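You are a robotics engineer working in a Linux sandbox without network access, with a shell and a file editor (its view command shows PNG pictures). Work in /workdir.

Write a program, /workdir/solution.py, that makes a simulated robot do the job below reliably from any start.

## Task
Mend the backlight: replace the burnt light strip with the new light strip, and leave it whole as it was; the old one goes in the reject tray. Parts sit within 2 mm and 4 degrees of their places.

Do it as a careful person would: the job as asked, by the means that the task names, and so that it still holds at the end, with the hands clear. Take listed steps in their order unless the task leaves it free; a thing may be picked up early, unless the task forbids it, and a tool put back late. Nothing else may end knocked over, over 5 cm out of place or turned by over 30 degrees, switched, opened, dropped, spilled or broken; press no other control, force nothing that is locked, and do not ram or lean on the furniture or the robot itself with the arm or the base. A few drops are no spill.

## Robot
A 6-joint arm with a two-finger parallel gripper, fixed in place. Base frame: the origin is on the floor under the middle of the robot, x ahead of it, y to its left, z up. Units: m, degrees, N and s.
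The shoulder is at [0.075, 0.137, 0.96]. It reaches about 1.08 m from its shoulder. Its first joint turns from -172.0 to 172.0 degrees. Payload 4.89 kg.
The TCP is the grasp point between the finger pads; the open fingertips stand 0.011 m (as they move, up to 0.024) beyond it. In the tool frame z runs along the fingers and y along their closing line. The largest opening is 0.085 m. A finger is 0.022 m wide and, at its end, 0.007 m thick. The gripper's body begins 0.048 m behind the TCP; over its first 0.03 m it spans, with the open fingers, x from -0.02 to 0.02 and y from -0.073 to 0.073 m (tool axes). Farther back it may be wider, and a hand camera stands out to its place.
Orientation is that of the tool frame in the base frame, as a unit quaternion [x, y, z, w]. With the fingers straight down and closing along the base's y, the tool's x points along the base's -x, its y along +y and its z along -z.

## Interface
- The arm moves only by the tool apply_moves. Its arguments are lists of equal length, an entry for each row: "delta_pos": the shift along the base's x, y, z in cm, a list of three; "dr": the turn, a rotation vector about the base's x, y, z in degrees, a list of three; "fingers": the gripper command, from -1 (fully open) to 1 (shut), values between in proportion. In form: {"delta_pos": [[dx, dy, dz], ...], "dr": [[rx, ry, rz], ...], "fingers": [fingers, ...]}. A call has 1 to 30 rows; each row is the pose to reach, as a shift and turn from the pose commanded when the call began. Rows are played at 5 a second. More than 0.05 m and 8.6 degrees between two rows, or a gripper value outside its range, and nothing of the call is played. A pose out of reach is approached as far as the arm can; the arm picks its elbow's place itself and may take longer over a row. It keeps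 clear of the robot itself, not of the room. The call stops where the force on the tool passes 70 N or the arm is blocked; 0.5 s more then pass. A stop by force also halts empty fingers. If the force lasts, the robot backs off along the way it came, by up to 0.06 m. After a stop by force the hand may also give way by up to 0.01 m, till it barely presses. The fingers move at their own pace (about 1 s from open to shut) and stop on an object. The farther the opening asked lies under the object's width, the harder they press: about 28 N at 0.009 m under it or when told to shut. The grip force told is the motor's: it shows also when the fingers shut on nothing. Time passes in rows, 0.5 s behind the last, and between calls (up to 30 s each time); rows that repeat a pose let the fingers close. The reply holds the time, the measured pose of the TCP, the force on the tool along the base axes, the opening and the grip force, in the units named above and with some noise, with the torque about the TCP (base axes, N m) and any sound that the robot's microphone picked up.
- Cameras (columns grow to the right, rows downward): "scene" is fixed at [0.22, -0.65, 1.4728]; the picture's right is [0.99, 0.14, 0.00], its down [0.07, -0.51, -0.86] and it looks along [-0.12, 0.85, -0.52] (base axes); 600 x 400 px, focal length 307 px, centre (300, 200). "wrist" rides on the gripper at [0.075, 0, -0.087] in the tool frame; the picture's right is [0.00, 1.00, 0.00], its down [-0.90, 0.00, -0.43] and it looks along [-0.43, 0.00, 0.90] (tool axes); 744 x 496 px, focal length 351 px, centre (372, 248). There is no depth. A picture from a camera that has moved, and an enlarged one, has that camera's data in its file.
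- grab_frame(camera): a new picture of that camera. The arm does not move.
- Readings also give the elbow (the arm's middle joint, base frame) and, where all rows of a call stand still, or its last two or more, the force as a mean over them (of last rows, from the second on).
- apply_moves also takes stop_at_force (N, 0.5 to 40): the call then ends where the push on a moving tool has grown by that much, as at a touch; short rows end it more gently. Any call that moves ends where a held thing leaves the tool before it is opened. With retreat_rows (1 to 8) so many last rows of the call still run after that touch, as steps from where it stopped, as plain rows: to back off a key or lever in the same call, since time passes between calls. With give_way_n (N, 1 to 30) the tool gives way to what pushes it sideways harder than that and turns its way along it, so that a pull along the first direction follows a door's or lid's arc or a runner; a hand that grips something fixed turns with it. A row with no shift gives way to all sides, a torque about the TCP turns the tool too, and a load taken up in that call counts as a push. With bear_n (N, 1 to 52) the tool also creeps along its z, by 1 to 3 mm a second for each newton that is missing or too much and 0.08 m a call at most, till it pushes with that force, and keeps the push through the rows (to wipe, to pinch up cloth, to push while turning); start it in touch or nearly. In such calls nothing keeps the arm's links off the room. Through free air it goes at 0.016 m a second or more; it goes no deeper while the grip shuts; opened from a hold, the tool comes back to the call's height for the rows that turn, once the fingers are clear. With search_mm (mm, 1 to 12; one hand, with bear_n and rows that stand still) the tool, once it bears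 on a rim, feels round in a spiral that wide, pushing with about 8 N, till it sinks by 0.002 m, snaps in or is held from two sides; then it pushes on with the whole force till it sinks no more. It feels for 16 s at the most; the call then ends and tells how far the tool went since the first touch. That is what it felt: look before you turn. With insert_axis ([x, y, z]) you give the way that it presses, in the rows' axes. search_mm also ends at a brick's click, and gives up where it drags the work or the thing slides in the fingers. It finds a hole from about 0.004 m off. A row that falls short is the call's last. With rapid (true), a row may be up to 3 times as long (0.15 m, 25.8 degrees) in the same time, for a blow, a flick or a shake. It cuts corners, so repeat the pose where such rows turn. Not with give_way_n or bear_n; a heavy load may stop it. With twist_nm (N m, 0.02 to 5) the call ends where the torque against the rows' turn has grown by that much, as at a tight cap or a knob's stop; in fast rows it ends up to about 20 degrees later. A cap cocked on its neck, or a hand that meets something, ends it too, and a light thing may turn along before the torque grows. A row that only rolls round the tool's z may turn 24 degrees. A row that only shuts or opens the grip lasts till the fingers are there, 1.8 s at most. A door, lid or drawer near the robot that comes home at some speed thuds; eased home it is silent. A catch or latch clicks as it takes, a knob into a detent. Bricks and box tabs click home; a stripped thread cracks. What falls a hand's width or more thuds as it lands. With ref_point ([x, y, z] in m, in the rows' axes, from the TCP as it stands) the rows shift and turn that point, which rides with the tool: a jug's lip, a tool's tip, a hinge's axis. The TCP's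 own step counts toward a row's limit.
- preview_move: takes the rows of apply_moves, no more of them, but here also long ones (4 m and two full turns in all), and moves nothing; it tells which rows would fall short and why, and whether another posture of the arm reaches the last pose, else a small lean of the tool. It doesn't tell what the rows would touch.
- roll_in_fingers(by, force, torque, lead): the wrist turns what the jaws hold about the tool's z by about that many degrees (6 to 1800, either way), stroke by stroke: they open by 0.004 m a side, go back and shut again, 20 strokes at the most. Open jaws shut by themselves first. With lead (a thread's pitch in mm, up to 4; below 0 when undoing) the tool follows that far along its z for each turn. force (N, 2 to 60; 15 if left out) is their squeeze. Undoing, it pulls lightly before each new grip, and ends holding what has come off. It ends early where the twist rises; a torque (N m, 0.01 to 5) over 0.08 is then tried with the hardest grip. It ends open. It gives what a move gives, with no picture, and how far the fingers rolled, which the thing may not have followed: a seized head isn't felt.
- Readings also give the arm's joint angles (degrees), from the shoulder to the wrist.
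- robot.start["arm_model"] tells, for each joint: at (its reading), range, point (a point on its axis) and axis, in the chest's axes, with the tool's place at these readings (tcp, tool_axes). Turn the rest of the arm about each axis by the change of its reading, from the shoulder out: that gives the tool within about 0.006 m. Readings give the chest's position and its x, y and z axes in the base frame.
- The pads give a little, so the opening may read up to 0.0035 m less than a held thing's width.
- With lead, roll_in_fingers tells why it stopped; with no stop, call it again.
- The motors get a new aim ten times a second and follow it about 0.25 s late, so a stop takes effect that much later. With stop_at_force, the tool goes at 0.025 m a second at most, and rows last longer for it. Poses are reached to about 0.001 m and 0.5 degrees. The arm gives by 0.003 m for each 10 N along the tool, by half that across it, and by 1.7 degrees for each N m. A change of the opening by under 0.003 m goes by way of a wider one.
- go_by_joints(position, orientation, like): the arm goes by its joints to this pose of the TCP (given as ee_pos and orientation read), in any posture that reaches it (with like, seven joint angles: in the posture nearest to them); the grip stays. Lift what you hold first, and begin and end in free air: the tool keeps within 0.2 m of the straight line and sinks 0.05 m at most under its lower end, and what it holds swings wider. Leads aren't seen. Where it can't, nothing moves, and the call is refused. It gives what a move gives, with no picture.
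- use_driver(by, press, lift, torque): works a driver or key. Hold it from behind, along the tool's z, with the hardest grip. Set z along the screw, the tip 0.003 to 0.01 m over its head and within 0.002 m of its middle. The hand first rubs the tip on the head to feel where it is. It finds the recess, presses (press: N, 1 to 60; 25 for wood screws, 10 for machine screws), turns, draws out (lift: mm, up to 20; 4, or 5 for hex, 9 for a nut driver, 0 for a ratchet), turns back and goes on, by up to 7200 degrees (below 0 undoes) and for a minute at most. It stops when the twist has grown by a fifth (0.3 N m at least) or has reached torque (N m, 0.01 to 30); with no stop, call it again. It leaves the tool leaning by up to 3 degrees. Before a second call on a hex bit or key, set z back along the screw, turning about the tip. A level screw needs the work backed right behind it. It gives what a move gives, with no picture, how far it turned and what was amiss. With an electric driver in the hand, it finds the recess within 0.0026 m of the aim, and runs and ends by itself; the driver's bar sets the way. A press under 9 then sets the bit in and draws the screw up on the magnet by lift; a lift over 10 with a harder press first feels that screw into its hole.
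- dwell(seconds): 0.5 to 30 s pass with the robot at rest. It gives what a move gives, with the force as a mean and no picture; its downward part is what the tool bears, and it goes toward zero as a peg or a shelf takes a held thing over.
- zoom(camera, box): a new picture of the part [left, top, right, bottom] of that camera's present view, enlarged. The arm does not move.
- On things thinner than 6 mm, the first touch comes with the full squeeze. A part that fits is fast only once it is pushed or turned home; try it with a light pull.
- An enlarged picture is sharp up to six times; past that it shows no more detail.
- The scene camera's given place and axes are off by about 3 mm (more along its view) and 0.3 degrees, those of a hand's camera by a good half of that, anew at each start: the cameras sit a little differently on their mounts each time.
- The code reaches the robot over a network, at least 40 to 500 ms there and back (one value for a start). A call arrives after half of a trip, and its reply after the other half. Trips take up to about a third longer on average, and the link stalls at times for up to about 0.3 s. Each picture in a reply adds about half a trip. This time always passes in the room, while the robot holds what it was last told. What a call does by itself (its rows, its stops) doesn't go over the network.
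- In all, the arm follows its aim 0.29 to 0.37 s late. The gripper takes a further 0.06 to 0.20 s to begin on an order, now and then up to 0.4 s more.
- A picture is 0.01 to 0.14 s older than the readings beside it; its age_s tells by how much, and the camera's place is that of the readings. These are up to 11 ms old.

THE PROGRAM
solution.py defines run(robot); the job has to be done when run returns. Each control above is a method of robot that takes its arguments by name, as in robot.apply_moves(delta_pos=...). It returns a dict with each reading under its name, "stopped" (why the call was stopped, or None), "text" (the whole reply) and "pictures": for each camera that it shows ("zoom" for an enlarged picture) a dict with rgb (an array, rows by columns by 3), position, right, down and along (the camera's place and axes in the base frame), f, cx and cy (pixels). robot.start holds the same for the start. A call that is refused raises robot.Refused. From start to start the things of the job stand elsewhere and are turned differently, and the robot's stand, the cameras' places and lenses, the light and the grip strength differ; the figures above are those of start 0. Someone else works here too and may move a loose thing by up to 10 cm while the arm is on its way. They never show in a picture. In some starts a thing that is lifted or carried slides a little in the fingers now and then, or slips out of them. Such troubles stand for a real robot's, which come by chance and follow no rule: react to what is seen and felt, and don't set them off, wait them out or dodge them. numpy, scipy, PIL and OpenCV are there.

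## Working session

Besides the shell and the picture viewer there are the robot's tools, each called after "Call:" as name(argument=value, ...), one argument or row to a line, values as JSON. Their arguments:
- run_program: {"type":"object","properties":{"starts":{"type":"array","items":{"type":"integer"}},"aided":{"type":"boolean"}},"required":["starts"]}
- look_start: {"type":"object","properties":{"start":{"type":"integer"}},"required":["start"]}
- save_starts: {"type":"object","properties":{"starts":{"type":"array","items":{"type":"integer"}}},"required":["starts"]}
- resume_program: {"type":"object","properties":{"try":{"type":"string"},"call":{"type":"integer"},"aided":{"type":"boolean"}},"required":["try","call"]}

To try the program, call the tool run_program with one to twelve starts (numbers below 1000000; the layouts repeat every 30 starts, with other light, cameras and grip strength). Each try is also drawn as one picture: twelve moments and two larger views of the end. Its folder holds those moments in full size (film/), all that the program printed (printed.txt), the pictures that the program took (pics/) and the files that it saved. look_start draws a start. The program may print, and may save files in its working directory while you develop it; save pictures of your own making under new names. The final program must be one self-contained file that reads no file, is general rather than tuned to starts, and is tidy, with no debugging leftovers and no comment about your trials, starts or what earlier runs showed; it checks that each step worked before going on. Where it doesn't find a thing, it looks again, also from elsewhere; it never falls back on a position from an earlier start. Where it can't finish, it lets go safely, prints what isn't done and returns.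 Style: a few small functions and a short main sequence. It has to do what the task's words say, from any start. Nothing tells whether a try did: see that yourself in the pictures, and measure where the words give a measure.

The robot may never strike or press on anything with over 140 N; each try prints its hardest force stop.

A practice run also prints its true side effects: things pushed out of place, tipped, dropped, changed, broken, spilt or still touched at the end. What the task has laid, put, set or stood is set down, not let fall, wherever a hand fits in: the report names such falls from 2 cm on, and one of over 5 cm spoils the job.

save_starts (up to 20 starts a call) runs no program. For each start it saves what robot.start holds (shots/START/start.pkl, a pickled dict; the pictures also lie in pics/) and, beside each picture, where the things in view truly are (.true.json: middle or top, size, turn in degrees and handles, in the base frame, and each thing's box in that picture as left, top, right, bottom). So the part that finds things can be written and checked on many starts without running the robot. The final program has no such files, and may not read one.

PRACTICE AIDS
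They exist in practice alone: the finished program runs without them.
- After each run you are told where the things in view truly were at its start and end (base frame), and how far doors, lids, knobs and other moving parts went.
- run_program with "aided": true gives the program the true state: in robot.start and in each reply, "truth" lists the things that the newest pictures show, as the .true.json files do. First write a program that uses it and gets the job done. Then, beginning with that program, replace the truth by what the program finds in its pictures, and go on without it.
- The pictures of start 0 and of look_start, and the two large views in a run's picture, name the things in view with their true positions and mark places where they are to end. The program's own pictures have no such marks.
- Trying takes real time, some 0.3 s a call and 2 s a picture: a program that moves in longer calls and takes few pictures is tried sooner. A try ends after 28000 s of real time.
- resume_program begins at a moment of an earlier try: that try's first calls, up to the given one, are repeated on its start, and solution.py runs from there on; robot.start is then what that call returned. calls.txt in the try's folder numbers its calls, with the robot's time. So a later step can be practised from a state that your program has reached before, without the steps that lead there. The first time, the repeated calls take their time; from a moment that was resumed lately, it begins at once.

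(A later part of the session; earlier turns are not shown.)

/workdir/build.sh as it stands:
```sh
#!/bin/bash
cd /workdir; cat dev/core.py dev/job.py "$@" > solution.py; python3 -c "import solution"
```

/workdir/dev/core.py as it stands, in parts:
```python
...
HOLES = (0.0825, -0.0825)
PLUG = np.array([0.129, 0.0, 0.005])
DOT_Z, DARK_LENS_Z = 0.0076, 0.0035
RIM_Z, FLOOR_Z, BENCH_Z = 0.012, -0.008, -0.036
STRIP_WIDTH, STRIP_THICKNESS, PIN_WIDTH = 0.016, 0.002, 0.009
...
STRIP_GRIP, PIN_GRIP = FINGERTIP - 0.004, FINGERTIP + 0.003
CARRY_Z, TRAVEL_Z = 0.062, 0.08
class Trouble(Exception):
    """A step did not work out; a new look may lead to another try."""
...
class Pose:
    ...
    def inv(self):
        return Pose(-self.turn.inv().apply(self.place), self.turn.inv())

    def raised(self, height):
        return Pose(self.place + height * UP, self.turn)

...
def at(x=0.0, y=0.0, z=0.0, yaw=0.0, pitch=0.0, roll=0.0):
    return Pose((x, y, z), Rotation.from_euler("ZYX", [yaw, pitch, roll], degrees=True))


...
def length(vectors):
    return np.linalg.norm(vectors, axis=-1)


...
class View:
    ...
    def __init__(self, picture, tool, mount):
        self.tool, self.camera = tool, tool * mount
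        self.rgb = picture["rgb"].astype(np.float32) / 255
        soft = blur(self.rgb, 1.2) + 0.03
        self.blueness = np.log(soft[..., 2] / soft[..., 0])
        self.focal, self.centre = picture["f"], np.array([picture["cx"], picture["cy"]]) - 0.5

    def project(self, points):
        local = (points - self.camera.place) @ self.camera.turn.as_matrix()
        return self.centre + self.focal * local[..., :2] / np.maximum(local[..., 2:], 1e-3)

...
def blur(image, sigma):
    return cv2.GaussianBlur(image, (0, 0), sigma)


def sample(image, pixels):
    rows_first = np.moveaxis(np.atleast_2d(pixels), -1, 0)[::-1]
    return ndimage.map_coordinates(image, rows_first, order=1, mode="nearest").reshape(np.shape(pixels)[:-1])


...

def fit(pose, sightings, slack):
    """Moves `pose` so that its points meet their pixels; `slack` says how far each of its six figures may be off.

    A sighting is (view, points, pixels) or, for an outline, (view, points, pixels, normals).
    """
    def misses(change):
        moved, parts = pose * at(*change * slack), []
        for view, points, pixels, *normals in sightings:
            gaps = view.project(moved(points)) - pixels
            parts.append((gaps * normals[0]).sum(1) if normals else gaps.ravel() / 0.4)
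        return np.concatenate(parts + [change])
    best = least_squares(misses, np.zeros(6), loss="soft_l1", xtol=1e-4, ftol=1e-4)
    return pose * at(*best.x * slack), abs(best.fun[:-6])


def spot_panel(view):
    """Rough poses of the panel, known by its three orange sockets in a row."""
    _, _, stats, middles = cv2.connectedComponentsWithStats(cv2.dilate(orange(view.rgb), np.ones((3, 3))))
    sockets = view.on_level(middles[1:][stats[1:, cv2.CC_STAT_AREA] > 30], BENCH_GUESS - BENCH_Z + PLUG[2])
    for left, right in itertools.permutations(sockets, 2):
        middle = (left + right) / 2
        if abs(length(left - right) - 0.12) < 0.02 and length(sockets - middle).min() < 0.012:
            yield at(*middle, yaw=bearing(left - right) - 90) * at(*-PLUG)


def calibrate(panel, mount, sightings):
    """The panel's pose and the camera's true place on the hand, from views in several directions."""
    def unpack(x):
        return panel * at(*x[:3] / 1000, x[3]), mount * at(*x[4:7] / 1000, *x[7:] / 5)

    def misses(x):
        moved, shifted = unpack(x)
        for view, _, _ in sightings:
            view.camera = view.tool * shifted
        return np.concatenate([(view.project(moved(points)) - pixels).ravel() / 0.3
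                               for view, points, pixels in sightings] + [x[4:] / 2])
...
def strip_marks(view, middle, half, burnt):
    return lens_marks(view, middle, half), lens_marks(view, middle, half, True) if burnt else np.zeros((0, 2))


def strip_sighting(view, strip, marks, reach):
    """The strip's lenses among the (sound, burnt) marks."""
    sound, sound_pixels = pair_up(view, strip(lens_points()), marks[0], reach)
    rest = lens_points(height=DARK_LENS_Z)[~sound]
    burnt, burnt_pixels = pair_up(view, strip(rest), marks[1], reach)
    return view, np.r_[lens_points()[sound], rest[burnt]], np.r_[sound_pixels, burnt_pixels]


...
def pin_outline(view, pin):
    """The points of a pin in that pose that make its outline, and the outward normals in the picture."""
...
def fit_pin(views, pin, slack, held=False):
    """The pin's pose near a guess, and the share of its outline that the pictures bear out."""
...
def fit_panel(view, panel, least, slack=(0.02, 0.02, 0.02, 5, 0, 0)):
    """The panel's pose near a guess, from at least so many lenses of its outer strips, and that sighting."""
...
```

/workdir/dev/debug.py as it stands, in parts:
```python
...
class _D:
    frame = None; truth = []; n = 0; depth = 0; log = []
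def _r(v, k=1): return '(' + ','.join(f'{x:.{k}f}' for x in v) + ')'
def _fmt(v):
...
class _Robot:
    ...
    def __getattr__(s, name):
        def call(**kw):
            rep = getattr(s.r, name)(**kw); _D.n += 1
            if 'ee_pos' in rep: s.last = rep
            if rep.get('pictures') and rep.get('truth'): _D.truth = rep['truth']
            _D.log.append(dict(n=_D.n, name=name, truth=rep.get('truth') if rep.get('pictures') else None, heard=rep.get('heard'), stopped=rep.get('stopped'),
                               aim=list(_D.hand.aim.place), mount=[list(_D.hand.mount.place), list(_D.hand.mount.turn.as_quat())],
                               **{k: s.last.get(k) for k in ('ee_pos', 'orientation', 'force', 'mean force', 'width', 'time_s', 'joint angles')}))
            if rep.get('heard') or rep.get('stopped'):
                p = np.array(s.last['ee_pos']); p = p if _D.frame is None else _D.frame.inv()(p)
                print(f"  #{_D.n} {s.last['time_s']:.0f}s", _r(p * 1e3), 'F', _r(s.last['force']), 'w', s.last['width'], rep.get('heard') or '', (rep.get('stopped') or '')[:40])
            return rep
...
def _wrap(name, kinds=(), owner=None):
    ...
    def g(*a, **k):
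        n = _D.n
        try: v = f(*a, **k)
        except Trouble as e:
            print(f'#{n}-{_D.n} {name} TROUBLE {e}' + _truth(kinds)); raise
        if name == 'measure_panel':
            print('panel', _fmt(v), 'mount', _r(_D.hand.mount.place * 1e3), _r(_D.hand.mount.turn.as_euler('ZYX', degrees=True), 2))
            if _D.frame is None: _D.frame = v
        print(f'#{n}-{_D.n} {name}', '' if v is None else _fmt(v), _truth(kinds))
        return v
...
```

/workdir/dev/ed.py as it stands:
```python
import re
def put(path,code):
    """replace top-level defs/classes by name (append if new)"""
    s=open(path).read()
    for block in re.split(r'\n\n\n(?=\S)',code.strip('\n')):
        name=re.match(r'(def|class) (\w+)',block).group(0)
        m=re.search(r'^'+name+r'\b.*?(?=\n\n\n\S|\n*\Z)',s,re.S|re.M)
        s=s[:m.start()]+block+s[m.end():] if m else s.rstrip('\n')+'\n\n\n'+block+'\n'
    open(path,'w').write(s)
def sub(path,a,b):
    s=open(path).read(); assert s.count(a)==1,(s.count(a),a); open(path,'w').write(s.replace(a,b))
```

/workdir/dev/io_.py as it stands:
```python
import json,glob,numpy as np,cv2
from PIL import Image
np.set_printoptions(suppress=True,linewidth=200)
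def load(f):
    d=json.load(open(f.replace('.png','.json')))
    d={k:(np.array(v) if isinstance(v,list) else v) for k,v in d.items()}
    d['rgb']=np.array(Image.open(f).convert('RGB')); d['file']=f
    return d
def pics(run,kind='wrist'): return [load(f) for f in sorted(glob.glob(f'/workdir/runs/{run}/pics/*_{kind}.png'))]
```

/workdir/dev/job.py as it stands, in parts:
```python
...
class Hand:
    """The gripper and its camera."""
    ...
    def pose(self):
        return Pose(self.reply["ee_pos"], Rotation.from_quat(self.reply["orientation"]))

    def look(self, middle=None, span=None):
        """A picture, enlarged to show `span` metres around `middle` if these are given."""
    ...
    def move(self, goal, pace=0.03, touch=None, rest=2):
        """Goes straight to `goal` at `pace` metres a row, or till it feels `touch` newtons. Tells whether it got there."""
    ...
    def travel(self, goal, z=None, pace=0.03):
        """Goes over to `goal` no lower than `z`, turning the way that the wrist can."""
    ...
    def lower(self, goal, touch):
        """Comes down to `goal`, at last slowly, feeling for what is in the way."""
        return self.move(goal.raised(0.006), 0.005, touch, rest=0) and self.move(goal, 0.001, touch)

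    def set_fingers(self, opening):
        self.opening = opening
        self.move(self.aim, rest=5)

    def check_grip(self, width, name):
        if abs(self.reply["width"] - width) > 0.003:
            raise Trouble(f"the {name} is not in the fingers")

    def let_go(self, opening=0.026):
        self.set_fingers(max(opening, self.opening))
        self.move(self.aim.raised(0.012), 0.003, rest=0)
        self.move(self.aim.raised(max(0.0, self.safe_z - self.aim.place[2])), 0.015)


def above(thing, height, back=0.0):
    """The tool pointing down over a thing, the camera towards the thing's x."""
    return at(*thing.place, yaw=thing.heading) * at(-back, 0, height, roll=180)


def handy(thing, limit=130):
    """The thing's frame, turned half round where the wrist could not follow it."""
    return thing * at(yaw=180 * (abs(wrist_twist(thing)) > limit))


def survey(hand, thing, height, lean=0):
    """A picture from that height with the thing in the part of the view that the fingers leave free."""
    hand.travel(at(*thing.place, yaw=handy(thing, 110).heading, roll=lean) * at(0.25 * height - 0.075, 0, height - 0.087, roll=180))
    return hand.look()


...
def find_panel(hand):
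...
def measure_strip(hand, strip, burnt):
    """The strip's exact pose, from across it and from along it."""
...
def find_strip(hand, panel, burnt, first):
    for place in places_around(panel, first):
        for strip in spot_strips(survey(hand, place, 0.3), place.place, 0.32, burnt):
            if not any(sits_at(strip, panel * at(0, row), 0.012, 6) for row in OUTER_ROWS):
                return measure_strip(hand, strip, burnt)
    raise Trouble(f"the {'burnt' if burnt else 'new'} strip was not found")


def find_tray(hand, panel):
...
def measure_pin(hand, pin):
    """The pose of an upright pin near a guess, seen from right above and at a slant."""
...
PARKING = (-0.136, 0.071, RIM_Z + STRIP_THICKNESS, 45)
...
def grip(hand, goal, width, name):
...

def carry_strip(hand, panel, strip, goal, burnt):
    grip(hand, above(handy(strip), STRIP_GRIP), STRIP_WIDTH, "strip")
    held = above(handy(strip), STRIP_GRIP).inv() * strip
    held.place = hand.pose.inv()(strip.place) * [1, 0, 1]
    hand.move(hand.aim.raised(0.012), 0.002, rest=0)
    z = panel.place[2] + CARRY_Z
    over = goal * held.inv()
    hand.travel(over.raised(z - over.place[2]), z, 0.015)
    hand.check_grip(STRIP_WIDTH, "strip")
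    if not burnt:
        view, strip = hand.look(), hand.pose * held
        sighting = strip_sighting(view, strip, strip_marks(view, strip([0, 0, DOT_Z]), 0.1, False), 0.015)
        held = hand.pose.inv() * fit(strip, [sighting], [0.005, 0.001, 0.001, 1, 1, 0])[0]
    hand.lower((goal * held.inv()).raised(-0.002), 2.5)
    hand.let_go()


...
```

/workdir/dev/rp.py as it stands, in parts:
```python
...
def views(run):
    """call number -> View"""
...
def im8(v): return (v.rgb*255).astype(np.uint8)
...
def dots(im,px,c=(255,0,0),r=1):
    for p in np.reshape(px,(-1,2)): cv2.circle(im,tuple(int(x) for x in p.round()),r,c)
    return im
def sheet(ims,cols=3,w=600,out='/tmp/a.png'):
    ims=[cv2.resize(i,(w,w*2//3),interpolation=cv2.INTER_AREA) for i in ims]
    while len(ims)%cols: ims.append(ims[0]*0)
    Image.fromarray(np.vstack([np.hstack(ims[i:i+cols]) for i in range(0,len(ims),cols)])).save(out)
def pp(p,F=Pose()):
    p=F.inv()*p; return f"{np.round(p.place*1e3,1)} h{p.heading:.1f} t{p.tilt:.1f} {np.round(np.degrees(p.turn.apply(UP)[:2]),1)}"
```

View /tmp/a.png

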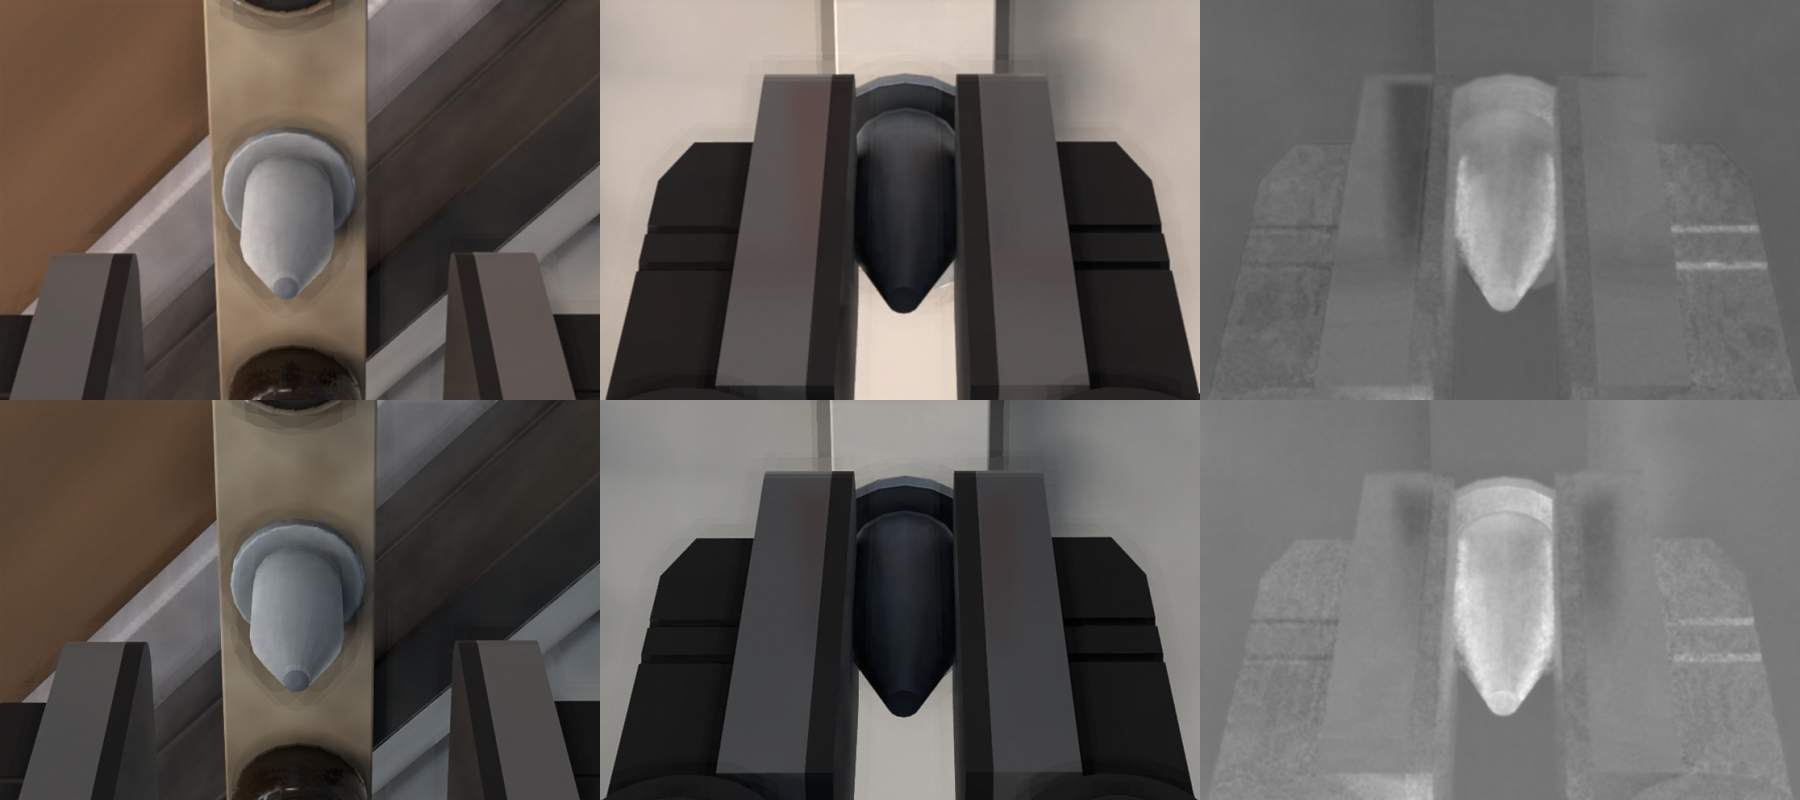

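```bash
cd /workdir && cat > /tmp/t.py <<'E'
exec(open('/workdir/dev/rp.py').read())
ims=[]
for r in ('015_start0','015_start1'):
    V=views(r); v=V[120]
    print([(np.round(v.tool.inv()(t['centre'])*1e3,1),t['tilt']) for t in V[119].e['truth'] if 'pin' in t['name'] and t['centre'][2]>.8])
    print('panel',pp(fit_panel(V[119],V.frame,3,(0.003, 0.003, 0, 0.5, 0, 0))[0],V.frame))
    g=v.tool*at(0,0,PIN_GRIP,roll=180)
    ims.append(dots(im8(v),v.project(g(pin_outline(v,g)[0]))))
    for k in range(2):
        if k: v.blueness=-blur(v.rgb.mean(2),1.2)
        pin,s=fit_pin([v],g,[0.003, 0.0005, 0.0005, 0, 10, 1],True); print(pp(pin,g),s)
        ims.append(dots(im8(v),v.project(pin(pin_outline(v,pin)[0]))))
sheet(ims)
E
python3 /tmp/t.py
```

```text
[(array([-0.3,  0.1, 23.3]), 1)]
panel [-0.3  0.3  0. ] h0.1 t0.0 [0. 0.]
[-3.9 -0.2 -7.4] h0.0 t2.8 [-2.7  0.7] 0.9583333333333334
[-0.9 -0.2 -2. ] h-0.0 t0.6 [0.3 0.5] 1.0
[(array([ 0.2, -0.1, 21.2]), 0)]
panel [ 0.1 -0.2  0. ] h0.0 t0.0 [0. 0.]
[-2.3 -0.  -4.9] h0.0 t2.1 [-2.1  0.2] 1.0
[ 0.  -0.  -0.8] h-0.0 t0.1 [0.1 0. ] 1.0
```

View /tmp/a.png

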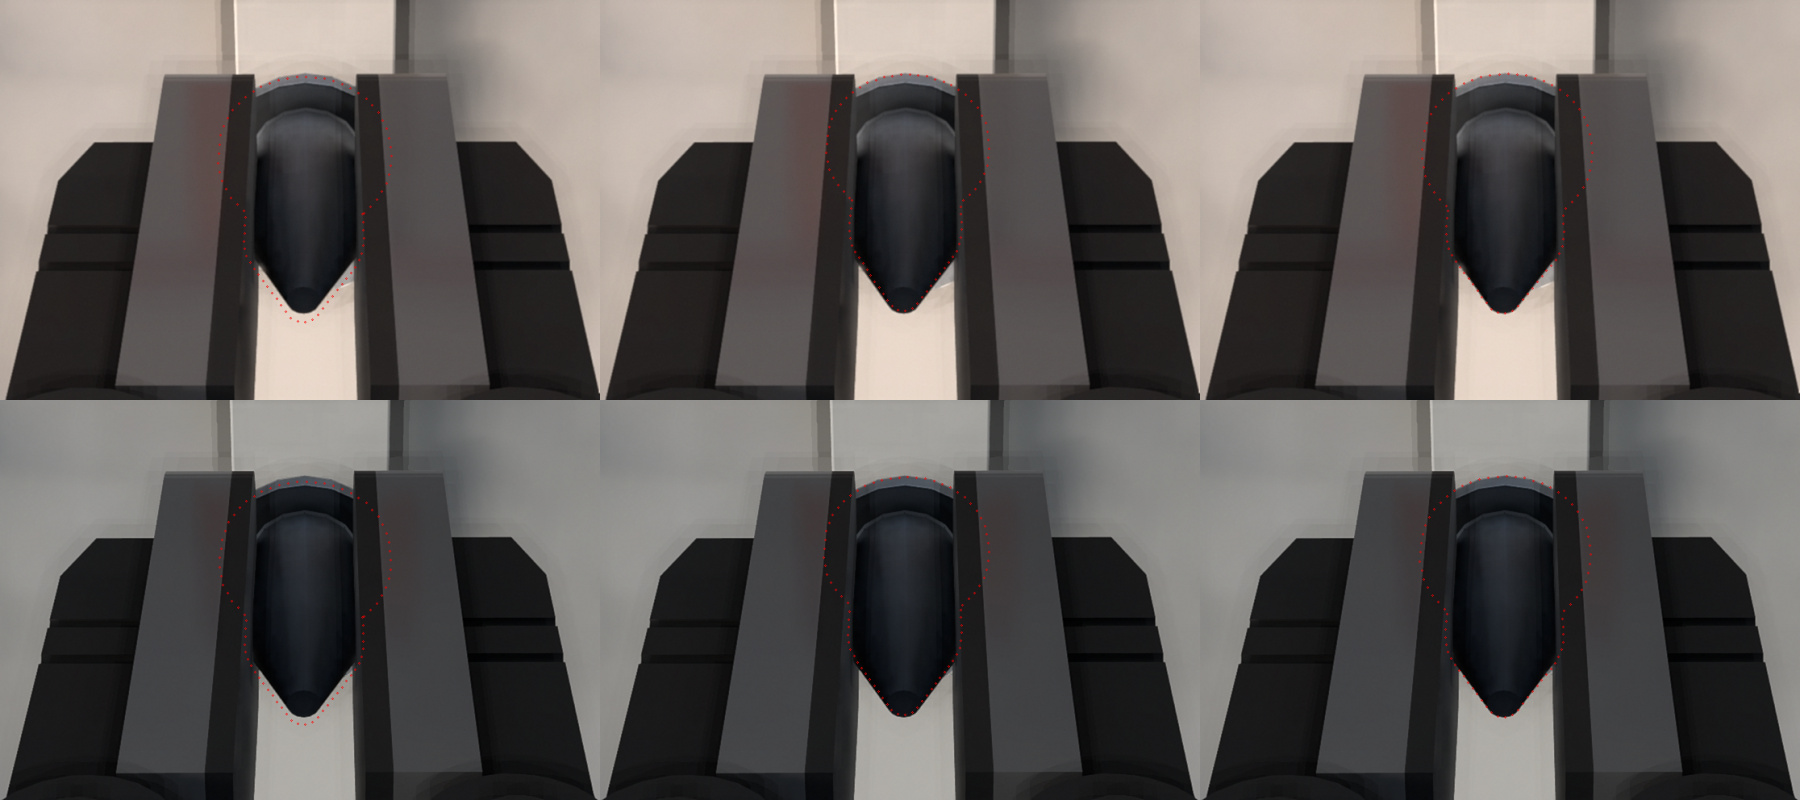

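```bash
cd /workdir && cat > /tmp/p.py <<'E'
import sys; sys.path.insert(0,'dev')
from ed import *
C='dev/core.py'; J='dev/job.py'
put(C,'''
def fit(pose, sightings, slack):
    """Moves `pose` so that its points meet their pixels; `slack` says how far each of its six figures may be off.

    A sighting is (view, points, pixels) or, for an outline, (view, points, pixels, normals).
    """
    def misses(change):
        moved, parts = pose * at(*change * slack), []
        for view, points, pixels, *normals in sightings:
            gaps = view.project(moved(points)) - pixels
            parts.append((gaps * normals[0]).sum(1) if normals else gaps.ravel() / 0.4)
        return np.concatenate(parts)

    def costs(change):
        gaps = misses(change)
        return np.r_[gaps / (1 + gaps ** 2 / 4) ** 0.25, change]
    best = least_squares(costs, np.zeros(6), xtol=1e-5, ftol=1e-5).x
    return pose * at(*best * slack), abs(misses(best))


def pin_sighting(view, pin, reach, held):
    """Where the pin ends, within `reach` metres of its expected outline. It is bluish, and dark between the pads."""
    points, normals = pin_outline(view, pin)
    signal = view.darkness if held else view.blueness
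    if held:
        between_pads = abs(view.tool.inv()(pin(points))[:, 1]) < 0.003
        points, normals = points[between_pads], normals[between_pads]
    steps = np.linspace(-1, 1, 61) * reach * view.focal / length(pin.place - view.camera.place)
    pixels = view.project(pin(points))[:, None] + steps[:, None] * normals[:, None]
    drop = sample(signal, pixels - 2 * normals[:, None]) - sample(signal, pixels + 2 * normals[:, None])
    best = (np.sqrt(np.maximum(drop, 0)) * (1 - 0.4 * np.linspace(-1, 1, 61) ** 2)).argmax(1)
    edge = np.arange(len(best)), best
    clear = drop[edge] > 0.03
    return (view, points[clear], pixels[edge][clear], normals[clear]), len(points)
''')
sub(C,'self.blueness = np.log(soft[..., 2] / soft[..., 0])','self.blueness, self.darkness = np.log(soft[..., 2] / soft[..., 0]), -soft.mean(2)')
sub(J,'[0.003, 0.0005, 0.0005, 0, 10, 1]','[0.003, 0.0001, 0, 0, 10, 0.3]')
E
python3 /tmp/p.py; cat > dev/x1.py <<'E'


def run(robot):
    hand = Hand(robot)
    panel = find_panel(hand)
    hole = HOLES[1]
    pin = measure_pin(hand, panel * at(hole))
    for k in range(15):
        how = 'ABC'[k % 3]
        panel, _ = fit_panel(hand.look(), panel, 3, (0.003, 0.003, 0, 0.5, 0, 0))
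        seat = panel * at(hole)
        grip(hand, above(seat, PIN_GRIP), PIN_WIDTH, "pin")
        g = hand.aim; e0 = seat.inv()(hand.pose.place) * 1e3
        hand.move(g.raised(0.012), 0.001)
        if how == 'A':
            hand.move(g.raised(-0.006), 0.001, 14)
        else:
            hand.move(g.raised(0.003), 0.001)
            if how == 'B':
                hand.set_fingers(0.0112)
                hand.move(g.raised(-0.008), 0.001, 14)
            else:
                hand.set_fingers(0.016)
                hand.move(g.raised(0.03), 0.003)
                hand.set_fingers(0.0)
                hand.move(g.raised(0.01), 0.001, 14)
        print(how, 'grip', e0.round(1), 'end', (seat.inv()(hand.pose.place) * 1e3).round(1), hand.reply['width'])
        hand.let_go(0.02)
        pin = measure_pin(hand, seat)
E
./build.sh dev/x1.py dev/debug.py
```

```text
(no output)
```

Call:
run_program(
  starts=[0,1],
  aided=true,
)

```text
start 0: the program ran to its end; ended at 505 s after 274 calls; force stops 0; side effects: none; picture: runs/016_start0/film.png
truly, at the start (base frame, m): light strip middle [0.477, 0.548, 0.779], turned -45.0 degrees; new light strip middle [0.339, 0.771, 0.757], turned 45.0 degrees; light strip middle [0.562, 0.633, 0.779], turned -45.0 degrees; support pin middle [0.536, 0.49, 0.783], turned -45.0 degrees; burnt light strip middle [0.52, 0.591, 0.779], turned -45.0 degrees; reject tray top [0.753, 0.399, 0.744], turned -44.0 degrees; green plug middle [0.741, 0.204, 0.745], turned -45.0 degrees; yellow plug middle [0.773, 0.172, 0.745], turned -45.0 degrees; red plug middle [0.805, 0.14, 0.745], turned -45.0 degrees
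truly, at the end (base frame, m): light strip middle [0.474, 0.547, 0.779], turned -46.0 degrees; new light strip middle [0.339, 0.771, 0.757], turned 45.0 degrees; light strip middle [0.56, 0.631, 0.779], turned -46.0 degrees; support pin middle [0.532, 0.488, 0.783], turned -46.0 degrees; support pin middle [0.575, 0.531, 0.784], turned -40.0 degrees; support pin middle [0.618, 0.572, 0.783], turned -46.0 degrees; burnt light strip middle [0.517, 0.589, 0.779], turned -45.0 degrees; reject tray top [0.753, 0.399, 0.744], turned -44.0 degrees; backlight panel middle [0.517, 0.589, 0.769], turned -46.0 degrees; reject tray middle [0.753, 0.399, 0.753], turned -44.0 degrees; leaflet middle [0.677, 0.757, 0.883], turned -45.0 degrees; green loom middle [0.824, 0.286, 0.743]; green plug middle [0.741, 0.204, 0.745], turned -45.0 degrees; yellow loom middle [0.856, 0.255, 0.743]; yellow plug middle [0.773, 0.172, 0.745], turned -45.0 degrees; red loom middle [0.887, 0.223, 0.743]
,40.2) F (0.5,0.0,-1.1) w 0.0089 pop 
  #128 234s (-82.3,1.0,26.7) F (-0.5,-1.8,10.5) w 0.0089 snap 
A grip [-0.7  0.1 26.9] end [-0.4  0.3 26.7] 0.0089
#131-136 measure_pin (-81.8,0.3,0.6)h-0.2t1.3  TRUE sup(-82.0,0.5,5.5)h-1t0
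  #142 256s (-82.4,0.8,39.2) F (-0.7,-0.2,0.1) w 0.0088 pop 
  #145 265s (-82.1,0.3,24.5) F (-2.1,-0.3,10.0) w 0.0118 snap 
B grip [-1.   0.1 27.8] end [-0.1 -0.4 24.5] 0.0118
#148-153 measure_pin (-82.0,0.6,0.1)h-0.1t4.6(-0.0,4.6)  TRUE sup(-81.3,1.3,6.5)h1t4
  #159 287s (-82.3,0.3,39.9) F (-0.1,-0.1,0.1) w 0.009 pop 
  #164 304s (-82.6,0.1,43.1) F (-2.0,-0.5,11.2) w 0.0 snap 
C grip [-0.6 -0.5 27.2] end [-0.7 -0.6 43.1] 0.0
#167-172 measure_pin (-82.0,0.4,0.2)h-0.1t0.1  TRUE sup(-82.0,0.5,6.5)h1t1
  #178 326s (-82.6,0.5,38.6) F (0.6,-0.3,0.5) w 0.0089 pop 
  #179 330s (-82.6,0.7,27.8) F (-1.3,-1.6,0.2) w 0.0089 snap stopped in row 21: the force on the tool
A grip [-1.7  0.1 27.6] end [-0.7 -0.1 27.8] 0.0089
#182-187 measure_pin (-81.7,0.4,0.4)h-0.1t3.3(3.2,0.7)  TRUE sup(-81.3,1.3,6.5)h3t3
  #193 352s (-82.7,0.7,38.3) F (-0.2,0.5,-1.7) w 0.0089 pop 
  #196 361s (-82.6,1.7,23.4) F (-0.3,-0.3,1.5) w 0.0136  stopped in row 14: the force on the tool
B grip [-0.2 -0.3 26.9] end [-0.7  0.9 23.4] 0.0136
#199-204 measure_pin (-81.6,1.2,2.3)h-0.1t6.9(0.1,6.9)  TRUE sup(-82.0,2.0,8.5)h5t6
  #215 398s (-82.0,1.3,42.6) F (0.4,-0.2,11.0) w 0.0002 snap 
C grip [-0.3 -0.3 27.3] end [-0.3  0.1 42.6] 0.0002
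#218-223 measure_pin (-81.7,1.9,-0.5)h-0.2t1.0  TRUE sup(-82.0,2.0,5.5)h5t0
  #229 420s (-82.2,2.1,39.8) F (-0.8,-1.0,-0.1) w 0.0084 pop 
  #230 425s (-81.7,2.4,26.8) F (0.1,0.1,12.1) w 0.0084 snap 
A grip [-0.1  0.1 27.1] end [-0.2  0.2 26.8] 0.0084
#233-238 measure_pin (-81.7,2.1,-0.1)h-0.5t1.7(0.2,1.7)  TRUE sup(-82.0,2.0,5.5)h5t0
  #244 448s (-81.7,2.1,40.5) F (0.4,-0.2,-0.3) w 0.009 pop 
  #247 456s (-82.0,2.7,23.5) F (-1.7,1.1,8.7) w 0.0138 snap 
B grip [-0.8  0.2 27.3] end [-0.4  0.  23.5] 0.0138
#250-255 measure_pin (-82.1,2.6,-0.4)h-0.4t0.2  TRUE sup(-81.3,2.7,6.5)h5t1
  #261 478s (-82.1,3.7,39.1) F (0.3,0.0,0.0) w 0.0085 pop 
  #266 494s (-81.7,1.4,43.6) F (0.1,0.1,10.7) w 0.0 snap 
C grip [-0.8 -0.3 26.7] end [-0.1 -1.4 43.6] 0.0
#269-274 measure_pin (-81.7,2.6,0.9)h-0.6t4.4(0.8,-4.3)  TRUE sup(-81.5,63.5,6.5)h-1t0 sup(-81.3,2.7,7.5)h5t5 sup(-82.5,-56.7,6.5)h-1t0
END 274 calls 504.8 s  TRUE new(255.3,1.1,-19.5)h90t0 sup(-81.5,63.5,6.5)h-1t0 sup(-81.3,2.7,7.5)h5t5 sup(-82.5,-56.7,6.5)h-1t0 bur(0.7,3.0,2.5)h0t0 bac(0.7,3.0,-7.5)h-1t0

start 1: the program ran to its end; ended at 552 s after 274 calls; force stops 0; side effects: none; picture: runs/016_start1/film.png
truly, at the start (base frame, m): light strip middle [0.513, 0.513, 0.779], turned -45.0 degrees; new light strip middle [0.375, 0.735, 0.757], turned 45.0 degrees; light strip middle [0.597, 0.598, 0.779], turned -45.0 degrees; support pin middle [0.571, 0.454, 0.783], turned -45.0 degrees; support pin middle [0.613, 0.497, 0.783], turned -45.0 degrees; support pin middle [0.656, 0.539, 0.783], turned -45.0 degrees; burnt light strip middle [0.555, 0.555, 0.779], turned -45.0 degrees; reject tray top [0.784, 0.35, 0.744], turned -42.0 degrees; green plug middle [0.776, 0.168, 0.745], turned -45.0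 degrees; yellow plug middle [0.808, 0.137, 0.745], turned -45.0 degrees; red plug middle [0.84, 0.105, 0.745], turned -45.0 degrees
truly, at the end (base frame, m): light strip middle [0.512, 0.512, 0.779], turned -45.0 degrees; new light strip middle [0.375, 0.735, 0.757], turned 45.0 degrees; light strip middle [0.597, 0.597, 0.779], turned -45.0 degrees; support pin middle [0.57, 0.454, 0.783], turned -45.0 degrees; support pin middle [0.613, 0.496, 0.782], turned -44.0 degrees; support pin middle [0.655, 0.539, 0.783], turned -45.0 degrees; burnt light strip middle [0.554, 0.555, 0.779], turned -45.0 degrees; reject tray top [0.784, 0.35, 0.744], turned -42.0 degrees; backlight panel middle [0.555, 0.555, 0.769], turned -45.0 degrees; reject tray middle [0.784, 0.35, 0.753], turned -42.0 degrees; leaflet middle [0.67, 0.767, 0.883], turned -44.0 degrees
0.0
#116-121 measure_pin (-82.6,0.1,-0.7)h0.0t0.3  TRUE sup(-82.2,0.3,5.8)h-0t0
  #127 251s (-82.3,-0.2,38.9) F (0.2,-0.2,-0.7) w 0.0088 pop 
  #128 256s (-82.8,0.2,27.3) F (-1.1,-0.5,12.0) w 0.0088 snap 
A grip [-0.5  0.4 27.6] end [-0.6  0.1 27.3] 0.0088
#131-136 measure_pin (-82.5,0.0,-0.0)h0.0t1.1  TRUE sup(-82.2,0.3,5.8)h-0t0
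  #142 280s (-82.2,0.3,39.2) F (-0.2,0.3,-0.3) w 0.0088 pop 
  #145 290s (-82.6,-0.5,24.6) F (-3.8,-0.6,11.3) w 0.0122 snap 
B grip [ 0.3  0.1 26.5] end [-0.2 -0.3 24.6] 0.0122
#148-153 measure_pin (-82.8,0.2,0.2)h0.0t3.0(-1.2,2.8)  TRUE sup(-82.9,1.0,6.8)h1t4
  #159 314s (-82.6,-0.1,39.9) F (0.6,-0.1,1.2) w 0.0086 pop 
  #164 331s (-83.3,-0.7,43.6) F (-1.4,-0.7,13.3) w 0.0001 snap 
C grip [-0.  -0.2 26.8] end [-0.8 -0.6 43.6] 0.0001
#167-172 measure_pin (-82.8,0.5,-0.5)h0.0t2.3(-2.2,-0.4)  TRUE sup(-83.6,0.3,6.8)h1t3
  #178 355s (-82.6,0.0,38.9) F (-0.6,-0.2,0.1) w 0.0089 pop 
  #179 360s (-82.5,0.3,26.6) F (-3.1,-1.9,9.9) w 0.0089 snap 
A grip [-0.7  0.1 26.8] end [-0.2  0.1 26.6] 0.0089
#182-187 measure_pin (-82.3,0.2,0.3)h-0.0t0.8  TRUE sup(-82.2,0.3,6.8)h1t1
  #193 384s (-82.4,0.4,39.6) F (-0.3,0.5,-0.5) w 0.0088 pop 
  #196 394s (-83.2,0.3,24.6) F (-1.1,-2.6,11.7) w 0.0116 snap 
B grip [-0.4  0.2 26.7] end [-0.8  0.2 24.6] 0.0116
#199-204 measure_pin (-82.3,0.6,0.6)h-0.0t3.9(-0.5,3.8)  TRUE sup(-82.9,1.0,6.8)h1t4
  #210 419s (-82.9,0.4,39.0) F (0.6,0.0,0.1) w 0.0092 pop 
  #215 435s (-83.0,0.4,43.4) F (-1.4,-0.4,12.5) w 0.0001 snap 
C grip [-0.8  0.3 26.6] end [-0.7  0.  43.4] 0.0001
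#218-223 measure_pin (-82.5,-0.3,0.2)h-0.0t5.8(-1.1,-5.7)  TRUE sup(-82.9,-0.4,6.8)h1t5
  #229 460s (-82.1,0.3,39.1) F (-0.4,-0.2,0.0) w 0.0092 pop 
  #230 465s (-82.6,0.1,26.8) F (-2.7,-2.4,12.5) w 0.0088 snap 
A grip [-0.2 -0.2 27.5] end [-0.3  0.1 26.8] 0.0088
#233-238 measure_pin (-82.7,0.1,-0.5)h-0.1t0.1  TRUE sup(-82.2,0.3,5.8)h1t0
  #244 489s (-83.6,0.8,38.5) F (0.8,0.8,-1.2) w 0.0086 pop 
  #247 499s (-82.8,0.3,24.7) F (-0.4,-3.1,9.2) w 0.0116 snap 
B grip [-0.4  0.2 28. ] end [-0.3  0.1 24.7] 0.0116
#250-255 measure_pin (-82.4,0.7,-0.2)h-0.0t0.5  TRUE sup(-82.9,1.0,5.8)h1t0
  #261 523s (-82.5,0.8,39.3) F (0.4,-1.4,0.3) w 0.009 pop 
  #266 540s (-82.9,0.5,43.3) F (-3.5,-2.3,11.6) w 0.0 snap 
C grip [-0.   0.1 27.5] end [-0.6 -0.3 43.3] 0.0
#269-274 measure_pin (-82.8,0.6,-0.4)h-0.1t0.5  TRUE sup(-82.9,1.0,5.8)h1t0
END 274 calls 551.3 s  TRUE new(254.4,-0.5,-19.2)h90t0 sup(-82.9,1.0,5.8)h1t0 bur(0.6,0.8,2.8)h-0t0 bac(-0.1,0.1,-7.2)h-0t0
```

```bash
cd /workdir; for r in runs/016_*; do echo $r; grep -E "^[ABC] |measure_pin|Trouble" $r/printed.txt | sed -e 's/#[0-9-]* measure_pin//' -e 's/sup(82[^ ]*//' | tail -n +2 | paste - - | cut -c1-170; done
```

```text
runs/016_start0
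A grip [ 0.3 -0.1 26. ] end [ 0.2  0.1 25.5] 0.009	 (-82.7,-0.2,0.0)h0.0t0.3  TRUE sup(-82.7,-0.2,5.5)h0t0
B grip [-0.4 -0.  27.6] end [-0.5 -0.6 24.3] 0.0127	 (-82.6,0.1,0.2)h-0.0t4.7(0.4,4.7)  TRUE sup(-82.0,0.5,6.5)h1t4
C grip [ 0.  -0.2 25.9] end [-1.  -0.7 43. ] 0.0	 (-82.3,-0.4,1.2)h-0.0t0.5  TRUE sup(-82.7,-0.2,6.5)h1t1
A grip [-0.8 -0.6 27.5] end [-0.4  0.1 27.2] 0.0089	 (-82.1,-0.0,0.1)h-0.0t0.5  TRUE sup(-82.0,0.5,5.5)h2t0
B grip [-0.2  0.5 28. ] end [-0.  -0.3 24.5] 0.0124	 (-81.9,0.6,0.7)h-0.1t3.8(0.6,3.7)  TRUE sup(-81.3,1.3,6.5)h-2t3
C grip [ 0.3  0.2 27.4] end [-0.7 -0.7 43.1] 0.0	 (-82.0,0.1,0.1)h-0.2t0.9  TRUE sup(-82.0,0.5,6.5)h-1t1
A grip [-0.7  0.1 26.9] end [-0.4  0.3 26.7] 0.0089	 (-81.8,0.3,0.6)h-0.2t1.3  TRUE sup(-82.0,0.5,5.5)h-1t0
B grip [-1.   0.1 27.8] end [-0.1 -0.4 24.5] 0.0118	 (-82.0,0.6,0.1)h-0.1t4.6(-0.0,4.6)  TRUE sup(-81.3,1.3,6.5)h1t4
C grip [-0.6 -0.5 27.2] end [-0.7 -0.6 43.1] 0.0	 (-82.0,0.4,0.2)h-0.1t0.1  TRUE sup(-82.0,0.5,6.5)h1t1
A grip [-1.7  0.1 27.6] end [-0.7 -0.1 27.8] 0.0089	 (-81.7,0.4,0.4)h-0.1t3.3(3.2,0.7)  TRUE sup(-81.3,1.3,6.5)h3t3
B grip [-0.2 -0.3 26.9] end [-0.7  0.9 23.4] 0.0136	 (-81.6,1.2,2.3)h-0.1t6.9(0.1,6.9)  TRUE sup(-82.0,2.0,8.5)h5t6
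C grip [-0.3 -0.3 27.3] end [-0.3  0.1 42.6] 0.0002	 (-81.7,1.9,-0.5)h-0.2t1.0  TRUE sup(-82.0,2.0,5.5)h5t0
A grip [-0.1  0.1 27.1] end [-0.2  0.2 26.8] 0.0084	 (-81.7,2.1,-0.1)h-0.5t1.7(0.2,1.7)  TRUE sup(-82.0,2.0,5.5)h5t0
B grip [-0.8  0.2 27.3] end [-0.4  0.  23.5] 0.0138	 (-82.1,2.6,-0.4)h-0.4t0.2  TRUE sup(-81.3,2.7,6.5)h5t1
C grip [-0.8 -0.3 26.7] end [-0.1 -1.4 43.6] 0.0	 (-81.7,2.6,0.9)h-0.6t4.4(0.8,-4.3)  TRUE sup(-81.5,63.5,6.5)h-1t0 sup(-81.3,2.7,7.5)h5t5 sup(-82.5,-56.7,6.5)h-1t0
runs/016_start1
A grip [-0.8  0.2 26.9] end [-0.8  0.2 26.5] 0.0089	 (-82.6,0.1,-0.6)h-0.0t0.4  TRUE sup(-82.2,0.3,5.8)h-0t0
B grip [-0.1  0.3 27.2] end [-0.1 -0.5 24.6] 0.0119	 (-82.2,0.1,0.1)h0.0t2.8(-0.0,2.8)  TRUE sup(-82.2,0.3,6.8)h-0t3
C grip [ 0.1  0.  26.7] end [-0.1 -0.6 43.2] 0.0001	 (-82.4,0.1,-0.2)h0.0t0.2  TRUE sup(-82.2,0.3,5.8)h-0t0
A grip [-0.4  0.2 27.8] end [-0.2  0.  27.8] 0.0088	 (-82.6,0.3,-0.4)h0.0t0.6  TRUE sup(-82.2,0.3,5.8)h-0t0
B grip [ 0.4  0.3 27.3] end [-0.1 -0.2 24.5] 0.0116	 (-82.5,0.1,-0.1)h0.0t0.5  TRUE sup(-82.2,0.3,5.8)h-0t0
C grip [-0.4  0.3 27.2] end [-0.3 -0.2 42.9] 0.0	 (-82.6,0.1,-0.7)h0.0t0.3  TRUE sup(-82.2,0.3,5.8)h-0t0
A grip [-0.5  0.4 27.6] end [-0.6  0.1 27.3] 0.0088	 (-82.5,0.0,-0.0)h0.0t1.1  TRUE sup(-82.2,0.3,5.8)h-0t0
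B grip [ 0.3  0.1 26.5] end [-0.2 -0.3 24.6] 0.0122	 (-82.8,0.2,0.2)h0.0t3.0(-1.2,2.8)  TRUE sup(-82.9,1.0,6.8)h1t4
C grip [-0.  -0.2 26.8] end [-0.8 -0.6 43.6] 0.0001	 (-82.8,0.5,-0.5)h0.0t2.3(-2.2,-0.4)  TRUE sup(-83.6,0.3,6.8)h1t3
A grip [-0.7  0.1 26.8] end [-0.2  0.1 26.6] 0.0089	 (-82.3,0.2,0.3)h-0.0t0.8  TRUE sup(-82.2,0.3,6.8)h1t1
B grip [-0.4  0.2 26.7] end [-0.8  0.2 24.6] 0.0116	 (-82.3,0.6,0.6)h-0.0t3.9(-0.5,3.8)  TRUE sup(-82.9,1.0,6.8)h1t4
C grip [-0.8  0.3 26.6] end [-0.7  0.  43.4] 0.0001	 (-82.5,-0.3,0.2)h-0.0t5.8(-1.1,-5.7)  TRUE sup(-82.9,-0.4,6.8)h1t5
A grip [-0.2 -0.2 27.5] end [-0.3  0.1 26.8] 0.0088	 (-82.7,0.1,-0.5)h-0.1t0.1  TRUE sup(-82.2,0.3,5.8)h1t0
B grip [-0.4  0.2 28. ] end [-0.3  0.1 24.7] 0.0116	 (-82.4,0.7,-0.2)h-0.0t0.5  TRUE sup(-82.9,1.0,5.8)h1t0
C grip [-0.   0.1 27.5] end [-0.6 -0.3 43.3] 0.0	 (-82.8,0.6,-0.4)h-0.1t0.5  TRUE sup(-82.9,1.0,5.8)h1t0
```

```bash
cd /workdir && cat > /tmp/p.py <<'E'
import sys,re; sys.path.insert(0,'dev')
from ed import *
C='dev/core.py'; J='dev/job.py'
sub(C,'0.0076, 0.0035','0.0076, 0.0025')
s=open(J).read(); s=s[:s.index('def carry_strip')]
s+='''def held_strip(hand, held):
    """Where the new strip sits in the fingers."""
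    view, strip = hand.look(), hand.pose * held
    sighting = strip_sighting(view, strip, strip_marks(view, strip([0, 0, DOT_Z]), 0.1, False), 0.015)
    return hand.pose.inv() * fit(strip, [sighting], [0.005, 0.001, 0.0005, 1, 0.3, 0])[0]


def carry_strip(hand, panel, strip, goal, burnt):
    grip(hand, above(handy(strip), STRIP_GRIP), STRIP_WIDTH, "strip")
    held = above(handy(strip), STRIP_GRIP).inv() * at(*strip.place, yaw=strip.heading)
    held.place = hand.pose.inv()(strip.place) * [1, 0, 1]
    hand.move(hand.aim.raised(0.012), 0.002, rest=0)
    z = panel.place[2] + CARRY_Z
    over = goal * held.inv()
    hand.travel(over.raised(z - over.place[2]), z, 0.015)
    hand.check_grip(STRIP_WIDTH, "strip")
    seen = held_strip(hand, held)
    if not burnt:
        held = seen
    hand.lower((goal * held.inv()).raised(-0.002), 2.5)
    hand.let_go()


def unsnap_pin(hand, seat):
    pin = measure_pin(hand, seat.raised(0.002))
    if pin.place[2] - seat.place[2] > 0.003:
        return True
    grip(hand, above(pin, PIN_GRIP), PIN_WIDTH, "pin")
    gripped = hand.aim
    hand.move(gripped.raised(0.011), 0.001)
    hand.move(gripped.raised(0.003), 0.001)
    hand.let_go(0.02)


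def held_pin(hand, held):
    pin = hand.pose * held
    pin, share = fit_pin([hand.look(pin([0, 0, 0.008]), 0.03)], pin, [0.003, 0.0001, 0, 0, 10, 0.3], True)
    if share < 0.6:
        raise Trouble("the pin cannot be made out in the fingers")
    return hand.pose.inv() * pin


def move_pin(hand, panel, pin, hole):
    grip(hand, above(pin, PIN_GRIP), PIN_WIDTH, "pin")
    held = at(*hand.pose.inv()(pin.place) * [1, 0, 1], roll=180)
    hand.move(hand.aim.raised(0.012), 0.001, rest=0)
    hand.travel(above(panel * at(hole), CARRY_Z), panel.place[2] + CARRY_Z, 0.015)
    hand.check_grip(PIN_WIDTH, "pin")
    panel, _ = fit_panel(hand.look(), panel, 3, (0.003, 0.003, 0, 0.5, 0, 0))
    held = held_pin(hand, held)
    hand.lower((panel * at(hole) * held.inv()).raised(0.008), 3)
    hand.move((panel * at(hole) * held.inv()).raised(-0.006), 0.001, 14)
    hand.let_go(0.02)
    return measure_pin(hand, panel * at(hole))


def run(robot):
    hand = Hand(robot)
    panel = find_panel(hand)
    try:
        for hole in HOLES:
            unsnap_pin(hand, panel * at(hole))
        carry_strip(hand, panel, measure_strip(hand, panel, True), panel * at(*PARKING), True)
        carry_strip(hand, panel, find_strip(hand, panel, False, (0.25, 0, -0.02, 0)), panel, False)
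        measure_strip(hand, panel, False)
        old = measure_strip(hand, panel * at(*PARKING), True)
        for hole in HOLES:
            move_pin(hand, panel, measure_pin(hand, old * at(hole)), hole)
        tray = find_tray(hand, panel)
        old = measure_strip(hand, panel * at(*PARKING), True)
        carry_strip(hand, panel, old, handy(tray, 90).raised(STRIP_THICKNESS), True)
        survey(hand, tray * at(yaw=90), 0.3)
    except Trouble as e:
        print('TROUBLE', e)
        hand.look()
        survey(hand, at(*hand.aim.place[:2], panel.place[2], yaw=panel.heading + 90), 0.25)
'''
open(J,'w').write(s)
sub('dev/debug.py','''        print(f'#{n}-{_D.n} {name}', ''','''        if name.startswith('held'):
            T = _D.hand.pose.inv()
            print(f'#{n}-{_D.n} {name}', 'was', _r(a[1].place * 1e3), 'is', _r(v.place * 1e3), _r((at(roll=180) * v).turn.as_euler('ZYX', degrees=True)), 'TRUE', [(_r(T(t['centre']) * 1e3), t['tilt']) for t in _D.truth if 'centre' in t and length(T(t['centre'])) < 0.045])
            return v
        print(f'#{n}-{_D.n} {name}', ''')
sub('dev/debug.py',"(rep.get('stopped') or '')[:40]","(rep.get('stopped') or '').split(':', 1)[-1][:14 if 'the force on' in (rep.get('stopped') or '') else 120]")
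sub('dev/debug.py','''def _r(v''','''_out = open('dbg.txt', 'w') if __name__ != 'solution' else None
_print = print
def print(*a, **k): _print(*a, file=_out, flush=True)
def _r(v''')
E
python3 /tmp/p.py; ./build.sh dev/debug.py
```

```text
(no output)
```

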